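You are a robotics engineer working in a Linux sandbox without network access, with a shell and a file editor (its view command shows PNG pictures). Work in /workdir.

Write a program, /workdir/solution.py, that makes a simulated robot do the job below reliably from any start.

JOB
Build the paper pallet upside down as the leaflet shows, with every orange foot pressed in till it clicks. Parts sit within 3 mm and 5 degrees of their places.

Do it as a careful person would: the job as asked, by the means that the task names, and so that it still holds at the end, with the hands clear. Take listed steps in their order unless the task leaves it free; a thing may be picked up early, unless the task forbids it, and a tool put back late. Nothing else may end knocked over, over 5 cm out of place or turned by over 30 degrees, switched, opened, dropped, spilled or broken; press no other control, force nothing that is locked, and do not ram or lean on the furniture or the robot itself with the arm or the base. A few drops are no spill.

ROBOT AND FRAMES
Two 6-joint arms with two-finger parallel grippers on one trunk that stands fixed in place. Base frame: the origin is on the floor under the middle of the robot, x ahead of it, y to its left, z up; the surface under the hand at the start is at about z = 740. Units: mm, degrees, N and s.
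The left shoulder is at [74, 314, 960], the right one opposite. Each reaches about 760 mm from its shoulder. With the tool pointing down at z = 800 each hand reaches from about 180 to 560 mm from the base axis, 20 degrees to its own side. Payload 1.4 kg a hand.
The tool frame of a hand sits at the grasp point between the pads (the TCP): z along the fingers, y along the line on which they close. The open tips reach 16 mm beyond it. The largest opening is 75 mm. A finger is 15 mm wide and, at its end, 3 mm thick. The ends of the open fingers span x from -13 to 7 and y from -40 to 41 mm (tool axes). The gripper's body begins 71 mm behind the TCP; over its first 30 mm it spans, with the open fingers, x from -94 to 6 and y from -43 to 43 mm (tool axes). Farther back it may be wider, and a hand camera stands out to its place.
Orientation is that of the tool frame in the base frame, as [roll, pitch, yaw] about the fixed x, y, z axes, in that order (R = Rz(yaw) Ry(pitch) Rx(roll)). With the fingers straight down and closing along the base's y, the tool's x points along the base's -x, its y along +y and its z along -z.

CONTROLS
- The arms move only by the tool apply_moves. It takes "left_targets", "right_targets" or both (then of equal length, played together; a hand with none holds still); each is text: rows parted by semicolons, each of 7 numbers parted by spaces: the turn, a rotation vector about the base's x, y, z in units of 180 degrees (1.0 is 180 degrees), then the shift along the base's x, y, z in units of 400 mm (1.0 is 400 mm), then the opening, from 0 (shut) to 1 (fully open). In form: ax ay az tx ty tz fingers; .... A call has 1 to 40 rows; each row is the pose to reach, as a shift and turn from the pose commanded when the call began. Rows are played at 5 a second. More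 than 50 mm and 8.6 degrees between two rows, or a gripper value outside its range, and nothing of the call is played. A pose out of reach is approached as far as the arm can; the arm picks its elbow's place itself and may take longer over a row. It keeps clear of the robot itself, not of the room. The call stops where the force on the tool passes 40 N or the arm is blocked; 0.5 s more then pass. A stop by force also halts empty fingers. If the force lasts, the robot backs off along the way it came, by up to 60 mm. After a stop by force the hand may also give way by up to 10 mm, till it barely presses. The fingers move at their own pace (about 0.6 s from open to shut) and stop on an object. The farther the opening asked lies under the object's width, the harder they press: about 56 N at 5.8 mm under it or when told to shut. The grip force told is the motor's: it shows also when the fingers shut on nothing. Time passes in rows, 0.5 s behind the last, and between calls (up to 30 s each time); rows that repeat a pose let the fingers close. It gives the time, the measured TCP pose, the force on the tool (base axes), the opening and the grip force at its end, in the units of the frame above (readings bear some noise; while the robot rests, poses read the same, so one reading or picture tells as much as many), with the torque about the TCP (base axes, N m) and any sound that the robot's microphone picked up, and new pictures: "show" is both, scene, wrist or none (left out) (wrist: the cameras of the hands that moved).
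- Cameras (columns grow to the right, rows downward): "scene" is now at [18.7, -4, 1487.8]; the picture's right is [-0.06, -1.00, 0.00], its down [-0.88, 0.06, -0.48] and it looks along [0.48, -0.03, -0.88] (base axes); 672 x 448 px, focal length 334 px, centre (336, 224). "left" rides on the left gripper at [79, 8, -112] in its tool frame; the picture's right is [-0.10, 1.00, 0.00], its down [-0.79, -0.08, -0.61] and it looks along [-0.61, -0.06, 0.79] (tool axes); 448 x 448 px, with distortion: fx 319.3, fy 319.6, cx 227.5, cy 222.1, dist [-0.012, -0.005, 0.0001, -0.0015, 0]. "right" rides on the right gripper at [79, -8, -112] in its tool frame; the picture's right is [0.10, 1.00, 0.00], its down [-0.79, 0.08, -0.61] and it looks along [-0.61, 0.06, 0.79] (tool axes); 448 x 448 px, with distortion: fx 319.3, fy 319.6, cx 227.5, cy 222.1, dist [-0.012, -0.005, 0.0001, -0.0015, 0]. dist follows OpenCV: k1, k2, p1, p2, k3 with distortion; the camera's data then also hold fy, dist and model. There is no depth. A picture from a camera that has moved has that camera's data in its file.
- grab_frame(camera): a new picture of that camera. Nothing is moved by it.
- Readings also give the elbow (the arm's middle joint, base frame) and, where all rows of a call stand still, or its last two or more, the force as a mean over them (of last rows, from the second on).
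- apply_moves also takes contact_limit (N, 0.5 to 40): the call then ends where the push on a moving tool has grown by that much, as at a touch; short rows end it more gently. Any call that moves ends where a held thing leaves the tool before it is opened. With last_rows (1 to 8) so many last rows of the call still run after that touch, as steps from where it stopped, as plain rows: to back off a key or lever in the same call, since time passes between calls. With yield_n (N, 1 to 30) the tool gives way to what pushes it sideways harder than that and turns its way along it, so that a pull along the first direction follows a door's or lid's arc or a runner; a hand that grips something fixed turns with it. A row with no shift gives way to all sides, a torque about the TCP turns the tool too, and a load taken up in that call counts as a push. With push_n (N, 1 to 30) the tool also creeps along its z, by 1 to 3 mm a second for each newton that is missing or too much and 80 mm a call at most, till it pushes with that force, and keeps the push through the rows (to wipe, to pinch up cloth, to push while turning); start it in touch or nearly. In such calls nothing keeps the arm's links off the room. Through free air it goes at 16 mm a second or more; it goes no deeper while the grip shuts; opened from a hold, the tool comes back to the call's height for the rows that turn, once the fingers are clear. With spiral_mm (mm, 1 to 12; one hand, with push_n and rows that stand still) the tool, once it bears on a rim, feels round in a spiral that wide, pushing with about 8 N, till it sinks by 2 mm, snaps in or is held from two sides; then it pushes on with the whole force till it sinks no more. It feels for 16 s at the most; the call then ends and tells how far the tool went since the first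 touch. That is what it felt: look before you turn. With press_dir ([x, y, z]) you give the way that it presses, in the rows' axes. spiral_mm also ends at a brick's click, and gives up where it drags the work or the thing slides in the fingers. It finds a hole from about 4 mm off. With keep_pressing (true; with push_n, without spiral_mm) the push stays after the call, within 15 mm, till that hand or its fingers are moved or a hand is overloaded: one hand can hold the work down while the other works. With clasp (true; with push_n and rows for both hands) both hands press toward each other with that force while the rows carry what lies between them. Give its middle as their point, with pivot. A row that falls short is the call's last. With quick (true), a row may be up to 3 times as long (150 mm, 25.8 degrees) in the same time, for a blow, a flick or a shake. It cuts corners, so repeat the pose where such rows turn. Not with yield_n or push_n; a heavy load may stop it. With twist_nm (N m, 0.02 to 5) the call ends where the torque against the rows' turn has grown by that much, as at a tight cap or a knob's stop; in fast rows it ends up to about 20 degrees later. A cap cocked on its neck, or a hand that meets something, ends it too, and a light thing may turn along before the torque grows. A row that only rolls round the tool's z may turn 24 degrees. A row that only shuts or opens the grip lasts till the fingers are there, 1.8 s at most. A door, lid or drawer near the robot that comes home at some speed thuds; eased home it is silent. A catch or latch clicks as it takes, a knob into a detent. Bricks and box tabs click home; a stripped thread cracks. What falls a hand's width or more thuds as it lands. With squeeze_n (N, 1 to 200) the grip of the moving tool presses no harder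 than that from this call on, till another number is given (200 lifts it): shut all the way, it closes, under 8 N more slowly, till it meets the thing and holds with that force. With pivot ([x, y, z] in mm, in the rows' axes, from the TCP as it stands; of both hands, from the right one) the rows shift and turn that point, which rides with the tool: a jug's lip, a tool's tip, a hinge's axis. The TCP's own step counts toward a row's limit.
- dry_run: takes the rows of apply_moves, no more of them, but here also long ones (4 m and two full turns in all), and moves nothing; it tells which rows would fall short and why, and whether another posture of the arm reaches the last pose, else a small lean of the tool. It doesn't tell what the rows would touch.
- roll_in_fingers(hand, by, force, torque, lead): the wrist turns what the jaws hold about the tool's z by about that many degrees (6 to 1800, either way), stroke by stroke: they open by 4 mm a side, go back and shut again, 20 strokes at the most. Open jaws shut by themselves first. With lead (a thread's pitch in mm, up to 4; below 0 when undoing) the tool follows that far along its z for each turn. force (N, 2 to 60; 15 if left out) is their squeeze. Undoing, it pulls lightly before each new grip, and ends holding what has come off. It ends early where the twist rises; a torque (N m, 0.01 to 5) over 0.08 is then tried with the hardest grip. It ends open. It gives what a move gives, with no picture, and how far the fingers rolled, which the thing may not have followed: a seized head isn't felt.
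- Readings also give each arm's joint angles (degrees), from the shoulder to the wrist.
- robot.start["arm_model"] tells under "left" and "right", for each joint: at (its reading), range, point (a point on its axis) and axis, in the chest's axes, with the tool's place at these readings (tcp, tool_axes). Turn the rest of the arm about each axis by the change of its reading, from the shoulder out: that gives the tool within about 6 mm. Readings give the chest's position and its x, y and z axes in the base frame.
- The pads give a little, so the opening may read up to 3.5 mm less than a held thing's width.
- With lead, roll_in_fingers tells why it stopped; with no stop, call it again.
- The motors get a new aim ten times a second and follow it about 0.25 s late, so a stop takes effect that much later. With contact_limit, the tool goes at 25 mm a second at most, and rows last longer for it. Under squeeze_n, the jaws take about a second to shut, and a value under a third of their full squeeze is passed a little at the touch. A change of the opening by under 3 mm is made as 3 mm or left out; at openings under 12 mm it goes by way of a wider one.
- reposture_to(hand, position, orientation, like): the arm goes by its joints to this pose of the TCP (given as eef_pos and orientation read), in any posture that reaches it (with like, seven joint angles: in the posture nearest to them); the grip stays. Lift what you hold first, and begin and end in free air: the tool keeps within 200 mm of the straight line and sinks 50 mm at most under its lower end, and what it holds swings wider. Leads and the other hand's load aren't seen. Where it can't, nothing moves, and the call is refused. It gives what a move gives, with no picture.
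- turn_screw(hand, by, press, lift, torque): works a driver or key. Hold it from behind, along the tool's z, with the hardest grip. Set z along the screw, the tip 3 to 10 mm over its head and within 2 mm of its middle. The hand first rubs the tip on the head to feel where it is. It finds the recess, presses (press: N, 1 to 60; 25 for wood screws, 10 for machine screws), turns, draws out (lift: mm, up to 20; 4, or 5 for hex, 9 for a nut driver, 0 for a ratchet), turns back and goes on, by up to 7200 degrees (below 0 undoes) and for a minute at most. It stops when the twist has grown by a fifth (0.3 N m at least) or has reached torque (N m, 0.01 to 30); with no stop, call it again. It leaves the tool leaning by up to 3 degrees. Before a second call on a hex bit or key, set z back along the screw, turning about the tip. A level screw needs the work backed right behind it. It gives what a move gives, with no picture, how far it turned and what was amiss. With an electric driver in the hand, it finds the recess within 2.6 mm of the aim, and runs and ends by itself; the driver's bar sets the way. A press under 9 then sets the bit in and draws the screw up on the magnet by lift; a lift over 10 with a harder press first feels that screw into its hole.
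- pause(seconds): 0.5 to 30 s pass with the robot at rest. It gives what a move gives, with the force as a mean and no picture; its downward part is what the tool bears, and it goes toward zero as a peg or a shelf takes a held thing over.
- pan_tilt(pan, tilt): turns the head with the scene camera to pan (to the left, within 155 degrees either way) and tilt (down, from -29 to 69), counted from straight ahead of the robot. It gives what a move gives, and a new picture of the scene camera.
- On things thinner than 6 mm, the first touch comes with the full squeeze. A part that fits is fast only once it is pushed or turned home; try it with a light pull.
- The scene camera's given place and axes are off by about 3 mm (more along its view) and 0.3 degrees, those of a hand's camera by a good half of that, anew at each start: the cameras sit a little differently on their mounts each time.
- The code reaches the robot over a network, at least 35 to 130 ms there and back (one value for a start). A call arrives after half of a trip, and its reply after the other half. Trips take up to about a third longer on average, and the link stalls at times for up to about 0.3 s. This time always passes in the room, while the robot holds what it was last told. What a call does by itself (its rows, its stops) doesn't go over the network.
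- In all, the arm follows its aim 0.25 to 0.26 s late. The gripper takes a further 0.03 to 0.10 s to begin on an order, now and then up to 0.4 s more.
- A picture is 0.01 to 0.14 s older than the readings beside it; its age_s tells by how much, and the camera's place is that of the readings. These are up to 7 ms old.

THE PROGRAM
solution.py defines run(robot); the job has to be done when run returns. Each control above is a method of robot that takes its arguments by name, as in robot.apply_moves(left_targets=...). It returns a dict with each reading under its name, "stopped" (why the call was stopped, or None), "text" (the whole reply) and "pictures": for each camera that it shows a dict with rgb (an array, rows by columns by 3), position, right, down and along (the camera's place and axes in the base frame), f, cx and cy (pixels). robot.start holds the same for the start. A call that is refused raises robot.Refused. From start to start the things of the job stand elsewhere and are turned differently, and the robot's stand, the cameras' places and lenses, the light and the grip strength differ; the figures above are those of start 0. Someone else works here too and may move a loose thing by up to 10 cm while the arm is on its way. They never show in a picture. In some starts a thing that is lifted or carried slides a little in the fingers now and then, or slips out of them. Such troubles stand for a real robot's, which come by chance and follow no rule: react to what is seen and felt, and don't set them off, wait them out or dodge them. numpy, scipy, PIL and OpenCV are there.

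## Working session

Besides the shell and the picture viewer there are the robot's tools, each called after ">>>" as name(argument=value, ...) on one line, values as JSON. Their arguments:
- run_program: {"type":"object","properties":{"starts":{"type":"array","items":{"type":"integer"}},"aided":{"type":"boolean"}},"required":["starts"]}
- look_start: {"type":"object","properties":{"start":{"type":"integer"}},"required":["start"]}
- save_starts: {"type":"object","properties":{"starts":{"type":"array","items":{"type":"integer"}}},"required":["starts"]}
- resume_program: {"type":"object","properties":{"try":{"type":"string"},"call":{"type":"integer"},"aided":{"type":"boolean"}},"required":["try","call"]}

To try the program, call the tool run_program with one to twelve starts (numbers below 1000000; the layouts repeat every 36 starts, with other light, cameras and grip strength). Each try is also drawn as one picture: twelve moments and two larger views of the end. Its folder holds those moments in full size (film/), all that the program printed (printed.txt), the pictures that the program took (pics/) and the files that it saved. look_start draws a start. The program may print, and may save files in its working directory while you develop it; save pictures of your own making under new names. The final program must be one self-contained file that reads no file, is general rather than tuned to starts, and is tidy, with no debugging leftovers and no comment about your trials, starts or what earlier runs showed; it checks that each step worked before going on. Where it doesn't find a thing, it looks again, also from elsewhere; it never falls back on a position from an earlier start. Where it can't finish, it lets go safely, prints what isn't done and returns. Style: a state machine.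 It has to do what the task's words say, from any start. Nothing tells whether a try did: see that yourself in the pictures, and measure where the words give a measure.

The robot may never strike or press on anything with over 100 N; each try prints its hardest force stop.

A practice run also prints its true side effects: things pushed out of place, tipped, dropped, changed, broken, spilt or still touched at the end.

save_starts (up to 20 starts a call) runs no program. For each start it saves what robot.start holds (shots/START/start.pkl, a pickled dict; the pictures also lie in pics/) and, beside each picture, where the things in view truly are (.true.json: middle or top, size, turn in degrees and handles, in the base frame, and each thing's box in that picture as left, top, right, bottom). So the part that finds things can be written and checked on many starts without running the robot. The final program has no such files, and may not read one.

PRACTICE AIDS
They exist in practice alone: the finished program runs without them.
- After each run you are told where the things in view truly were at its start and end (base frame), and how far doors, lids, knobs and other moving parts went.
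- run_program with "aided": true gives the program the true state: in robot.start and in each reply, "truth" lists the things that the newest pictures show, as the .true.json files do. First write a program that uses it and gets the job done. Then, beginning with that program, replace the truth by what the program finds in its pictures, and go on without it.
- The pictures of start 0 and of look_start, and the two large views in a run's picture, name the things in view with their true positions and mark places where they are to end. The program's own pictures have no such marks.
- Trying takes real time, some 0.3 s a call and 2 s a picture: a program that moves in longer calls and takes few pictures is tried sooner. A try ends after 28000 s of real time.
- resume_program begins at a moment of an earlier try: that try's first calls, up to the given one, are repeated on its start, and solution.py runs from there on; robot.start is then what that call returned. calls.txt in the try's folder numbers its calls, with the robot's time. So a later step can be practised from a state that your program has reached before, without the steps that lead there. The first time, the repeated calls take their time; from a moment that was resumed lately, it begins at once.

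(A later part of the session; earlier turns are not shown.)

```bash
cd /workdir && sed -n 1,620p solution.py
```

```text
"""Builds the paper pallet upside down: six cores into the deck, three runners onto them, six feet pressed in.

The scene camera finds the parts; the hands' cameras follow them and show where the soft arms truly are.
The work is done by the state machine Job at the end of this file:

    prepare -> survey -> calibrate -> plan
    plan -> sight -> take -> seat -> check -> survey     puts a part in its place
    plan -> sight -> take -> set_down -> survey          hands a part over, or brings it where it is easy to take
    plan -> (sight ->) rake or pull -> survey            draws a far part, or the deck, a little nearer
    plan -> search -> plan                               looks again from elsewhere for what is missing
    plan -> press -> finish -> report                    presses the feet till they click, and looks the work over
    any mishap -> recover (-> set_aside) -> survey       and after too many: give_up -> press
"""

import itertools
import math
from contextlib import suppress

import cv2
import numpy as np
from scipy.spatial.transform import Rotation

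UP = np.array([0.0, 0.0, 1.0])


# ---------------------------------------------------------------- geometry
# Poses are 4 x 4 matrices; lengths are in mm and angles in degrees.

def unit(v):
    v = np.asarray(v, float)
    return v / np.maximum(np.linalg.norm(v, axis=-1, keepdims=True), 1e-9)


def rot_x(a):
    c, s = math.cos(math.radians(a)), math.sin(math.radians(a))
    return np.array([[1.0, 0, 0], [0, c, -s], [0, s, c]])


def rot_y(a):
    c, s = math.cos(math.radians(a)), math.sin(math.radians(a))
    return np.array([[c, 0, s], [0, 1.0, 0], [-s, 0, c]])


def rot_z(a):
    c, s = math.cos(math.radians(a)), math.sin(math.radians(a))
    return np.array([[c, -s, 0], [s, c, 0], [0, 0, 1.0]])


def rot(vector):
    return cv2.Rodrigues(np.radians(np.asarray(vector, float)))[0]


def turn_of(matrix):
    return Rotation.from_matrix(matrix[:3, :3]).as_rotvec(degrees=True)


def pose(place=(0, 0, 0), turn=None):
    out = np.eye(4)
    out[:3, 3] = place
    if turn is not None:
        out[:3, :3] = turn
    return out


def inverse(T):
    return pose(-T[:3, :3].T @ T[:3, 3], T[:3, :3].T)


def carry(T, points):
    return np.asarray(points, float) @ T[:3, :3].T + T[:3, 3]


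def shifted(T, by):
    out = np.array(T)
    out[..., :3, 3] += by
    return out


def raised(T, by):
    return shifted(T, by * UP)


def nudged(T, twist):
    """T shifted and turned about its origin, both in the outer frame's axes."""
    return pose(T[:3, 3] + twist[:3], rot(twist[3:]) @ T[:3, :3])


def twist_between(start, end):
    return np.r_[end[:3, 3] - start[:3, 3], turn_of(end[:3, :3] @ start[:3, :3].T)]


def angle_between(a, b):
    return math.degrees(math.acos(min(1.0, max(-1.0, float(unit(a) @ unit(b))))))


def heading(v):
    return math.degrees(math.atan2(v[1], v[0]))


def swing(a, b):
    """The least turn that takes direction a to direction b."""
    return rot(unit(np.cross(a, b)) * angle_between(a, b))


# -------------------------------------------------------------- kinematics

SIDES = {"left": 1, "right": -1}
JOINT_LOW = np.array([-148.0, -88, 2, -88, 2, -118])
JOINT_HIGH = np.array([173.0, 118, 175, 88, 178, 118])
SHOULDER_OUT, UPPER_ARM, FOREARM, WRIST = 20.0, 264.0, np.array([-60.0, 0, 245]), 73.75
TCP_FROM_WRIST = np.array([44.0, 0, 166.57])
FOREARM_LENGTH = float(np.linalg.norm(FOREARM))
FOREARM_BEND = math.degrees(math.atan2(-FOREARM[0], FOREARM[2]))
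LONGEST_REACH = UPPER_ARM + FOREARM_LENGTH - 1.8


def arm_base(side):
    return np.array([60.0, 300.0 * SIDES[side], 960.0])


def arm_chain(side, q):
    """The tool's pose and the places of shoulder, elbow and both wrist joints."""
    sign = SIDES[side]
    plane = rot_z(-sign * q[0])
    shoulder = arm_base(side) + plane[:, 0] * SHOULDER_OUT
    elbow = shoulder + plane @ rot_y(q[1])[:, 2] * UPPER_ARM
    pitch = elbow + plane @ rot_y(q[1] + q[2]) @ FOREARM
    turn = plane @ rot_y(q[1] + q[2] + q[3])
    wrist = pitch + turn[:, 2] * WRIST
    turn = turn @ rot_x(-sign * (q[4] - 90)) @ rot_z(-sign * q[5])
    return pose(wrist + turn @ TCP_FROM_WRIST, turn), np.array([shoulder, elbow, pitch, wrist])


def forward(side, q):
    return arm_chain(side, q)[0]


def arm_plane(side, T):
    """For tool poses: the arm's azimuth, the wrist's pitch, and how far out and up the forearm's end lies."""
    R = T[..., :3, :3]
    wrist = T[..., :3, 3] - R @ TCP_FROM_WRIST - arm_base(side)
    azimuth = np.arctan2(wrist[..., 1], wrist[..., 0])
    pitch = np.arctan2(R[..., 0, 2] * np.cos(azimuth) + R[..., 1, 2] * np.sin(azimuth), R[..., 2, 2]) % (2 * np.pi)
    out = np.hypot(wrist[..., 0], wrist[..., 1]) - SHOULDER_OUT - WRIST * np.sin(pitch)
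    return azimuth, pitch, out, wrist[..., 2] - WRIST * np.cos(pitch)


def backward(side, T):
    """Joint angles, elbow up, for a tool pose or a stack of them; beyond reach the arm falls short."""
    sign = SIDES[side]
    azimuth, pitch, out, up = arm_plane(side, T)
    across = T[..., 1, :3] * np.cos(azimuth)[..., None] - T[..., 0, :3] * np.sin(azimuth)[..., None]
    span = np.clip(np.hypot(out, up), 50, LONGEST_REACH)
    elbow = np.arccos((span ** 2 - UPPER_ARM ** 2 - FOREARM_LENGTH ** 2) / (2 * UPPER_ARM * FOREARM_LENGTH))
    corner = np.arctan2(FOREARM_LENGTH * np.sin(elbow), UPPER_ARM + FOREARM_LENGTH * np.cos(elbow))
    shoulder = np.arctan2(out, up) - corner
    elbow = elbow + math.radians(FOREARM_BEND)
    return np.degrees(np.stack([-sign * azimuth, shoulder, elbow, pitch - shoulder - elbow,
                                np.pi / 2 + sign * np.arcsin(np.clip(across[..., 2], -1, 1)),
                                -sign * np.arctan2(across[..., 0], across[..., 1])], axis=-1))


def joint_room(q):
    """Degrees left to the nearest joint stop."""
    return np.minimum(q - JOINT_LOW, JOINT_HIGH - q).min(axis=-1)


# --------------------------------------------------------------------- arm

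class Calibration:
    """Kalman filter on how the true tool pose differs from the one that is read.

    State: joint offsets (6), passing joint errors (6), base shift and tilt (6),
    tool shift and turn (6), sag of shoulder, elbow and wrist (3) and more or less backlash (6).
    """

    PASSING = slice(6, 12)
    SPREAD = np.r_[1, 1.5, 2, 2, 2, 3, [0.18] * 6, 6, 6, 3, 0.3, 0.3, 0.01, 2, 2, 2, 0.3, 0.3, 0.01, 1, 1, 0.7,
                   [0.08] * 6]
    BACKLASH = np.array([0.17, 0.07, 0.07, 0.09, 0.09, 0.09])

    def __init__(self, side):
        self.side = side
        self.x = np.zeros(len(self.SPREAD))
        self.P = np.diag(self.SPREAD ** 2)

    @property
    def backlash(self):
        return np.maximum(self.BACKLASH + self.x[27:], 0)

    def _joint_errors(self, q, way, x):
        sag = np.sin(np.radians(np.cumsum(q[1:4]) - [0, FOREARM_BEND, 0]))
        return x[:6] + x[self.PASSING] - (self.BACKLASH + x[27:]) * way + np.r_[0, x[24:27] * sag, 0, 0]

    def _frames(self, x):
        base = pose(arm_base(self.side))
        return nudged(base, x[12:18]) @ inverse(base), nudged(np.eye(4), x[18:24])

    def tool(self, q, way=0, x=None):
        """True tool pose at the readings q, reached with the joints moving that way."""
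        x = self.x if x is None else x
        base, tool = self._frames(x)
        return base @ forward(self.side, q + self._joint_errors(q, way, x)) @ tool

    def nominal(self, T):
        base, tool = self._frames(self.x)
        return inverse(base) @ T @ inverse(tool)

    def slack(self, T):
        """How much farther the arm may stretch at true tool poses; it sways if read as far straighter than it is."""
        true, read = (np.hypot(*arm_plane(self.side, at)[2:]) for at in (T, self.nominal(T)))
        return LONGEST_REACH - np.maximum(true, read + np.maximum(np.maximum(read - true, 0) ** 2 / 34 - 1.8, 0))

    def overreach(self, T):
        """The shifts by which true tool poses lie beyond reach."""
        azimuth, _, out, up = arm_plane(self.side, T)
        way = unit(np.stack([out * np.cos(azimuth), out * np.sin(azimuth), up], axis=-1))
        return way * np.maximum(-self.slack(T), 0)[..., None]

    def joints(self, T):
        """The readings at which the tool truly has the pose T (or a stack of poses), or comes nearest to it."""
        true = backward(self.side, self.nominal(shifted(T, -self.overreach(T))))
        sag = np.sin(np.radians(np.cumsum(true[..., 1:4], axis=-1) - [0, FOREARM_BEND, 0]))
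        q = true - self.x[:6] - self.x[self.PASSING]
        q[..., 1:4] -= self.x[24:27] * sag
        return q

    def travelled(self, by):
        keep = np.ones(len(self.x))
        keep[self.PASSING] = np.exp(-np.abs(by).max() / 40 - np.minimum(np.abs(by), 1) * 0.1)
        self.x *= keep
        self.P = self.P * np.outer(keep, keep) + np.diag((1 - keep ** 2) * self.SPREAD ** 2)

    def distrust(self):
        """Allows for a larger error of the joints where the arm stands now."""
        self.P[self.PASSING, self.PASSING] += np.eye(6) * 0.6 ** 2

    def _slope(self, q, way):
        here = self.tool(q, way)
        steps = np.eye(len(self.x)) * 0.01
        return np.array([twist_between(here, self.tool(q, way, self.x + s)) for s in steps]).T / 0.01

    def doubt(self, q, way):
        slope = self._slope(q, way)
        return slope @ self.P @ slope.T

    def learn(self, q, way, seen, doubt_after):
        """Takes in a tool pose and its covariance that were fitted from the present doubt."""
        slope = self._slope(q, way)
        before = slope @ self.P @ slope.T
        gain = self.P @ slope.T @ np.linalg.inv(before)
        for _ in range(3):
            self.x = self.x + gain @ twist_between(self.tool(q, way), seen)
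        self.P = self.P - gain @ (before - doubt_after) @ gain.T


class Mishap(Exception):
    """A step did not go as meant."""


class Link:
    """The robot's controls, with the last readings and all that was heard."""

    def __init__(self, robot):
        self.robot, self.reply, self.sounds, self.arms = robot, robot.start, [], []

    def call(self, name, **arguments):
        reply = getattr(self.robot, name)(**arguments)
        if reply.get("heard"):
            self.sounds.append(str(reply["heard"]))
        if "left_eef_pos" in reply:
            self.reply = reply
            for arm in self.arms:
                arm.refresh()
        return reply

    @property
    def clicks(self):
        return sum(sound.count("snap") for sound in self.sounds)

    def view(self, camera):
        return View(self.call("grab_frame", camera=camera)["pictures"][camera])


class Arm:
    """Moves one arm by true tool poses, leading each joint by what its friction holds back."""

    STIFFNESS = np.array([80.0, 80, 80, 10, 10, 10])

    def __init__(self, link, side):
        self.link, self.side = link, side
        self.calibration = Calibration(side)
        self.q = self._read_joints()
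        self.aim, self.aim_known = self.q.copy(), True
        self.way = np.zeros(6)
        self.bias = np.array([0, -0.2, -0.1, -0.1, 0, 0])
        self.drag = np.array([0.45, 1.2, 0.8, 0.8, 0.65, 0.6])
        self.opening, self.failed_poses = 75.0, []
        link.arms.append(self)

    def _read_joints(self):
        return np.delete(np.array(self.link.reply[self.side + "_joint angles"], float), 2)

    def refresh(self):
        """Takes the joints from the pose reading, which is finer than the joint readings."""
        read = self._read_joints()
        fine = backward(self.side, self.read_pose())
        q = np.clip(fine, read - 0.06, read + 0.06) if np.all(np.abs(fine - read) < 1) else read
        self.calibration.travelled(np.where(np.abs(q - self.q) > 0.1, q - self.q, 0))
        self.way = np.clip(self.way + (q - self.q) / 0.2, -1, 1)
        self.q = q

    def read_pose(self):
        reply = self.link.reply
        turn = Rotation.from_euler("xyz", reply[self.side + "_orientation"], degrees=True)
        return pose(reply[self.side + "_eef_pos"], turn.as_matrix())

    @property
    def tool(self):
        return self.calibration.tool(self.q, self.way)

    @property
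    def width(self):
        return self.link.reply[self.side + "_width"]

    @property
    def force(self):
        return np.array(self.link.reply[self.side + "_force"])

    def _rows_between(self, last, aim):
        count = 1
        while True:
            rows = [last + (aim - last) * k / count for k in range(count + 1)]
            poses = [forward(self.side, row) for row in rows]
            steps = np.array([twist_between(a, b) for a, b in zip(poses, poses[1:])])
            shift, turn = (np.linalg.norm(part, axis=1).max() for part in (steps[:, :3], steps[:, 3:]))
            excess = max(shift / 48, turn / 8.4, np.abs(aim - last).max() / count / 10)
            if excess <= 1:
                return rows[1:]
            count = max(count + 1, int(count * excess))

    def play(self, aims, **options):
        """Plays joint aims as rows."""
        rows = [row for last, aim in zip([self.aim] + list(aims), aims) for row in self._rows_between(last, aim)]
        for first in range(0, len(rows), 40):
            batch, origin = rows[first:first + 40], forward(self.side, self.aim)
            steps = [twist_between(origin, forward(self.side, aim)) for aim in batch]
            numbers = [(*step[3:] / 180, *step[:3] / 400, self.opening / 75) for step in steps]
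            text = "; ".join(" ".join("%.5f" % number for number in row) for row in numbers)
            reply = self.link.call("apply_moves", **{self.side + "_targets": text}, **options)
            self.aim = batch[-1]
            short = any("out of reach" in key for key in reply)
            if reply["stopped"] or short:
                self.aim, self.aim_known = self.q + self.bias, False
            if reply["stopped"] or short and np.abs(steps).max() > 0.01:
                raise Mishap("the %s arm stopped: %s" % (self.side, reply["stopped"] or "out of reach"))

    def lead(self, q):
        """How far each joint's aim has to run ahead of it; the shoulder rubs harder the more it bears."""
        out = np.linalg.norm(arm_chain(self.side, q)[1][3, :2] - arm_base(self.side)[:2])
        return self.drag * [1, max(out, 230) / 340, 1, 1, 1, 1]

    def follow(self, path, rest=1, free=True):
        """Leads the joints through these angles; in free air it learns from where they come to rest."""
        play = self.calibration.backlash
        aims, last, way, run = [], self.q - play * self.way, self.way * 0.6, np.zeros(6)
        for q in path:
            moving = np.abs(q - last) > 0.08
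            run = np.where(moving, np.where(run * (q - last) > 0, run, 0) + q - last, run)
            way, last = np.where(moving, np.sign(q - last), way), np.where(moving, q, last)
            aims.append(np.clip(last + self.bias + way * (self.lead(q) + play), JOINT_LOW + 0.3, JOINT_HIGH - 0.3))
        self.play(aims + aims[-1:] * rest)
        self.way = np.where(np.abs(run) > 0.35, np.sign(run), self.way)
        if free and self.aim_known:
            miss = np.where(np.abs(way) == 1, np.clip(last + way * play - self.q, -1, 1), 0)
            self.bias += 0.3 * miss
            self.drag = np.clip(self.drag + 0.08 * way * miss, 0.2, 1.8)
        elif free:
            self.aim, self.aim_known = self.q + self.bias + way * self.lead(self.q), True

    def line(self, start, goal, step):
        """Joint angles along the straight way between two tool poses."""
        twist = twist_between(start, goal)
        count = int(max(np.linalg.norm(twist[:3]), 4 * np.linalg.norm(twist[3:])) / step) + 1
        return list(self.calibration.joints(np.array([nudged(start, twist * k / count) for k in range(1, count + 1)])))

    def glide(self, goal, step=12.0, free=True):
        self.follow(self.line(self.tool, goal, step), free=free)

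    def descend(self, goal, height):
        """Comes down to a pose from this height, each time in the same way, so that its miss repeats."""
        top = raised(goal, height)
        rise = self.line(self.tool, raised(self.tool, max(0.0, top[2, 3] - self.tool[2, 3])), 12)
        way_down = self.line(top, goal, 3.5)
        start = self.calibration.joints(top)
        still = np.abs(way_down[-1] - start) < 0.4
        aside = start - 0.8 * still * np.where(way_down[-1] - start < -0.05, -1, 1)
        self.follow(rise + [aside, aside, start] + way_down, free=False)

    def bearing(self, force):
        """The change of the joints' aims that makes the tool bear down, slantwise where that spares the weak wrist."""
        here = forward(self.side, self.q)[:3, 3]
        moved = np.array([forward(self.side, self.q + step)[:3, 3] for step in np.eye(6) * 0.01])
        levers = (moved - here) / math.radians(0.01)
        down, out = (np.degrees(force * levers @ way / 1000 / self.STIFFNESS)
                     for way in (-UP, unit((here - arm_base(self.side)) * [1, 1, 0])))
        change = down + out * np.clip((np.clip(down[3], -5, 5) - down[3]) / out[3], -0.3, 0.3)
        return np.r_[change[:3], np.clip(change[3:], -6, 6)]

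    def bear_along(self, poses, forces):
        """Leads the tool slowly through these poses, bearing down with these forces as it reaches them."""
        path, push = [], self.bearing(1.0)
        for start, goal, first, last in zip([self.tool] + poses, poses, [0] + forces, forces):
            line = self.line(start, goal, 3.5)
            line += line[-1:] * (2 * (first != last and len(line) < 3))
            path += [q + push * force for q, force in zip(line, np.linspace(first, last, len(line) + 1)[1:])]
        self.follow(path, free=False)

    def grip(self, opening, rows=4, **options):
        self.opening = opening
        self.play([self.aim] * rows, **options)


# ------------------------------------------------------------------- parts
# Each part's frame lies in its middle. Solids are (half sizes, centre height, round).

TABLE = 740.0
CORE_RADIUS, CORE_BORE, CORE_HALF = 22.0, 18.0, 30.0
SHAFT_RADIUS, FLANGE_RADIUS, FOOT_HALF, FLANGE_UNDER = 16.8, 24.0, 41.0, 29.0
DECK_HALF, RUNNER_HALF = np.array([200.0, 150, 10]), np.array([150.0, 29, 8])
DECK_TOP = TABLE + 2 * DECK_HALF[2]
COLUMNS, HOLE_OUT = (-160.0, 0.0, 160.0), 110.0
HOLES = [(x, y) for x in COLUMNS for y in (-HOLE_OUT, HOLE_OUT)]
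RECESS_DEPTH, RECESS_RADIUS, DISC_RADIUS = 10.0, 23.3, 16.3
RUNNER_HOLE, CHAMFER, RUNNER_BORE_DEPTH = 18.2, 1.2, 6.0

# For each kind, the ways it can rest: the tilt of its axis and the height of its middle.
RESTS = {"deck": [(0, DECK_HALF[2])], "runner": [(0, RUNNER_HALF[2])], "core": [(0, CORE_HALF), (90, CORE_RADIUS)],
         "foot": [(0, FOOT_HALF), (84.1, 21.0), (180, FOOT_HALF)]}

SOLIDS = {
    "deck": [(DECK_HALF, 0.0, False)],
    "runner": [(RUNNER_HALF, 0.0, False)],
    "core": [(np.array([CORE_RADIUS, CORE_RADIUS, CORE_HALF]), 0.0, True)],
    "foot": [(np.array([SHAFT_RADIUS, SHAFT_RADIUS, 35.0]), -6.0, True),
             (np.array([FLANGE_RADIUS, FLANGE_RADIUS, 6.0]), 35.0, True)],
}

# Kinds of edge, by what tells their inner side from their outer side, and the pixels by which blur shifts each.
WARM, BRIGHT, DISC, ORANGE, GLOSS, PALE, TUBE, BORE = EDGE_KINDS = range(8)
BLEED = np.array([0.2, -0.2, 0.0, 0.0, 0.1, 0.3, 0.0, -0.2])


def circle(centre, radius, count, kind, inward=False):
    angle = (np.arange(count) + 0.5) * 2 * np.pi / count
    out = np.c_[np.cos(angle), np.sin(angle), np.zeros(count)]
    return np.c_[centre + radius * out, np.cross(UP, out), -out if inward else out, np.full(count, kind)]


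def segment(start, end, outward, spacing, kind):
    start, end = np.asarray(start, float), np.asarray(end, float)
    count = max(2, int(np.linalg.norm(end - start) / spacing))
    along = (np.arange(count)[:, None] + 0.5) / count
    return np.c_[start + (end - start) * along, np.tile(np.r_[unit(end - start), unit(outward), kind], (count, 1))]


def rays_hit(solids, eye, points, grow=0.0, beyond=np.inf):
    """Which rays from the eye meet the solids, no farther than so much beyond their point."""
    way = points - eye
    reach = 1 + beyond / np.linalg.norm(way, axis=1)
    way = np.where(np.abs(way) < 1e-6, 1e-6, way)
    hit = np.zeros(len(points), bool)
    for half, height, is_round in solids:
        origin = eye - [0, 0, height]
        a, b = (-half - grow - origin) / way, (half + grow - origin) / way
        near, far = np.minimum(a, b).max(axis=1), np.maximum(a, b).min(axis=1)
        if is_round:
            square = (way[:, :2] ** 2).sum(axis=1)
            middle = -(way[:, :2] @ origin[:2]) / square
            room = middle ** 2 - (origin[:2] @ origin[:2] - (half[0] + grow) ** 2) / square
            span = np.sqrt(np.maximum(room, 0))
            near, far = np.maximum(near, middle - span), np.minimum(far, middle + span)
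        hit |= (near < far) & (far > 0) & (near < reach)
    return hit


class Part:
    """A thing on the table: its kind, its pose and the solids that it fills."""

    def __init__(self, kind, at, solids=None):
        self.kind, self.at = kind, at
        self.solids = solids or SOLIDS[kind]
        self.failures, self.seen_from, self.margin = 0, None, 0.0

    @property
    def place(self):
        return self.at[:3, 3]

    @property
    def axis(self):
        return self.at[:3, 2]

    def distance(self, points):
        """Signed distance of points from the part's surface."""
        local = (points - self.place) @ self.at[:3, :3]
        best = np.inf
        for half, height, is_round in self.solids:
            gap = np.abs(local - [0, 0, height]) - half
            if is_round:
                gap = np.stack([np.hypot(local[..., 0], local[..., 1]) - half[0], gap[..., 2]], axis=-1)
            best = np.minimum(best, np.linalg.norm(np.maximum(gap, 0), axis=-1) + np.minimum(gap.max(axis=-1), 0))
        return best

    def hulls(self):
        """For each solid, points whose convex hull it is."""
        out = []
        for half, height, is_round in self.solids:
            ring = circle(0, 1, 16, 0)[:, :2] if is_round else np.array([[1, 1], [1, -1], [-1, 1], [-1, -1]])
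            points = np.array([(x, y, z) for x, y in ring for z in (-1, 1)]) * half + height * UP
            out.append(carry(self.at, points))
        return out

    def gap_to(self, other):
        """The least distance of either's corners from the other's surface."""
        return min(first.distance(hull).min()
                   for first, second in ((self, other), (other, self)) for hull in second.hulls())

    @property
    def bottom(self):
        return min(hull[:, 2].min() for hull in self.hulls())

    def at_rest(self, floor):
        """The pose in which the part comes to rest when it is let go on a level surface."""
        lean = angle_between(self.axis, UP)
        lean = min(lean, 180 - lean) if self.kind == "core" else lean
        tilt, height = min(RESTS[self.kind], key=lambda rest: abs(rest[0] - lean))
        way = self.axis if 0 < tilt < 180 else self.at[:3, 0]
        return pose(np.r_[self.place[:2], floor + height], rot_z(heading(way)) @ rot_y(tilt))

    def propped(self):
        """The poses, higher or with one end higher, that look much alike from where the part was first seen."""
        if self.seen_from is None:
            return []
        half = self.at[:3, 0] * RUNNER_HALF[0] if self.kind == "runner" else self.axis * FOOT_HALF
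        ends = [[end + (self.seen_from - end) * up / (self.seen_from - end)[2] for up in range(-20, 61, 20)]
                for end in (self.place - half, self.place + half)]
        return [pose((a + b) / 2, swing(half, b - a) @ self.at[:3, :3]) for a in ends[0] for b in ends[1]
                if abs(np.linalg.norm(b - a) / np.linalg.norm(2 * half) - 1) < 0.15]

    def bounds(self):
        """The lowest and the highest corner of a box round the part."""
        half = np.max([half + abs(height) * UP for half, height, _ in self.solids], axis=0)
        reach = np.abs(self.at[:3, :3]) @ half
        return self.place - reach, self.place + reach

    def hides(self, eye, points, grow, beyond):
        back = inverse(self.at)
        return rays_hit(self.solids, carry(back, eye), carry(back, points), grow, beyond)

    def edges(self, eye):
        """Points, directions, outward normals and kinds of the edges seen from the eye."""
        local_eye = carry(inverse(self.at), eye)
        rows = getattr(self, "_%s_edges" % self.kind)(local_eye)
        turn = self.at[:3, :3].T
        points, along = carry(self.at, rows[:, :3]), rows[:, 3:6] @ turn
        normal = unit(np.cross(points - eye, along))
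        normal *= np.where((normal * (rows[:, 6:9] @ turn)).sum(axis=1) < 0, -1, 1)[:, None]
        return points, along, normal, rows[:, 9].astype(int)

    @staticmethod
    def _board_edges(half, eye, spacing, free_kind):
        rows = []
        for out in np.array([[1.0, 0, 0], [-1, 0, 0], [0, 1, 0], [0, -1, 0]]):
            middle, run = (out + UP) * half, np.cross(UP, out) * (half - 3)
            wall_seen = (eye - middle) @ out > 0.1 * abs(eye[2])
            rows.append(segment(middle - run, middle + run, out, spacing, BRIGHT if wall_seen else free_kind))
        return rows

    def _deck_edges(self, eye):
        rows = self._board_edges(DECK_HALF, eye, 10, WARM)
        for hole in [np.array([x, y, DECK_HALF[2]]) for x, y in HOLES]:
            disc = circle(hole - RECESS_DEPTH * UP, DISC_RADIUS, 24, DISC, inward=True)
            at_mouth = disc[:, :3] + (eye - disc[:, :3]) * RECESS_DEPTH / (eye[2] - disc[0, 2])
            rows.append(disc[np.linalg.norm(at_mouth - hole, axis=1) < RECESS_RADIUS - 1.5])
            if np.linalg.norm(eye - hole) < 260:
                rows.append(circle(hole, RECESS_RADIUS, 24, BRIGHT, inward=True))
        return np.vstack(rows)

    def _runner_edges(self, eye):
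        rows = self._board_edges(RUNNER_HALF, eye, 6, PALE)
        for x in (-HOLE_OUT, HOLE_OUT):
            mouth = np.array([x, 0, RUNNER_HALF[2] - CHAMFER / 2])
            rows.append(circle(mouth, RUNNER_HOLE + CHAMFER / 2, 24, PALE, inward=True))
        return np.vstack(rows)

    def _outline(self, eye, rims, tubes, kind):
        """The outline of a round part with these rims (height, radius) and walls (from, to, radius)."""
        rows = [circle(height * UP, radius, 32, kind) for height, radius in rims]
        away = max(np.hypot(eye[0], eye[1]), 1e-6)
        for low, high, radius in tubes:
            if away > radius + 1:
                for sense in (-1, 1):
                    out = rot_z(heading(eye) + sense * math.degrees(math.acos(radius / away)))[:, 0]
                    rows.append(segment(radius * out + low * UP, radius * out + high * UP, out, 4, kind))
        rows = np.vstack(rows)
        normal = unit(np.cross(rows[:, :3] - eye, rows[:, 3:6]))
        normal *= np.sign((normal * (rows[:, :3] - np.clip(rows[:, 2:3], -25, 35) * UP)).sum(axis=1))[:, None]
        rows[:, 6:9] = normal
        return rows[~rays_hit(self.solids, eye, rows[:, :3] + 1.4 * normal)]

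    def _core_edges(self, eye):
        rows = [self._outline(eye, [(-CORE_HALF, CORE_RADIUS), (CORE_HALF, CORE_RADIUS)],
                              [(-CORE_HALF, CORE_HALF, CORE_RADIUS)], TUBE)]
        if abs(eye[2]) - CORE_HALF > 0.3 * np.hypot(eye[0], eye[1]):
            rows.append(circle(np.sign(eye[2]) * (CORE_HALF - 0.7) * UP, CORE_BORE, 28, BORE, inward=True))
        return np.vstack(rows)

    def _foot_edges(self, eye):
        rims = [(-FOOT_HALF, SHAFT_RADIUS - 1.5), (FLANGE_UNDER, FLANGE_RADIUS), (FOOT_HALF - 1, FLANGE_RADIUS - 0.3)]
        tubes = [(-FOOT_HALF + 4, FLANGE_UNDER, SHAFT_RADIUS), (FLANGE_UNDER, FOOT_HALF - 1, FLANGE_RADIUS)]
```

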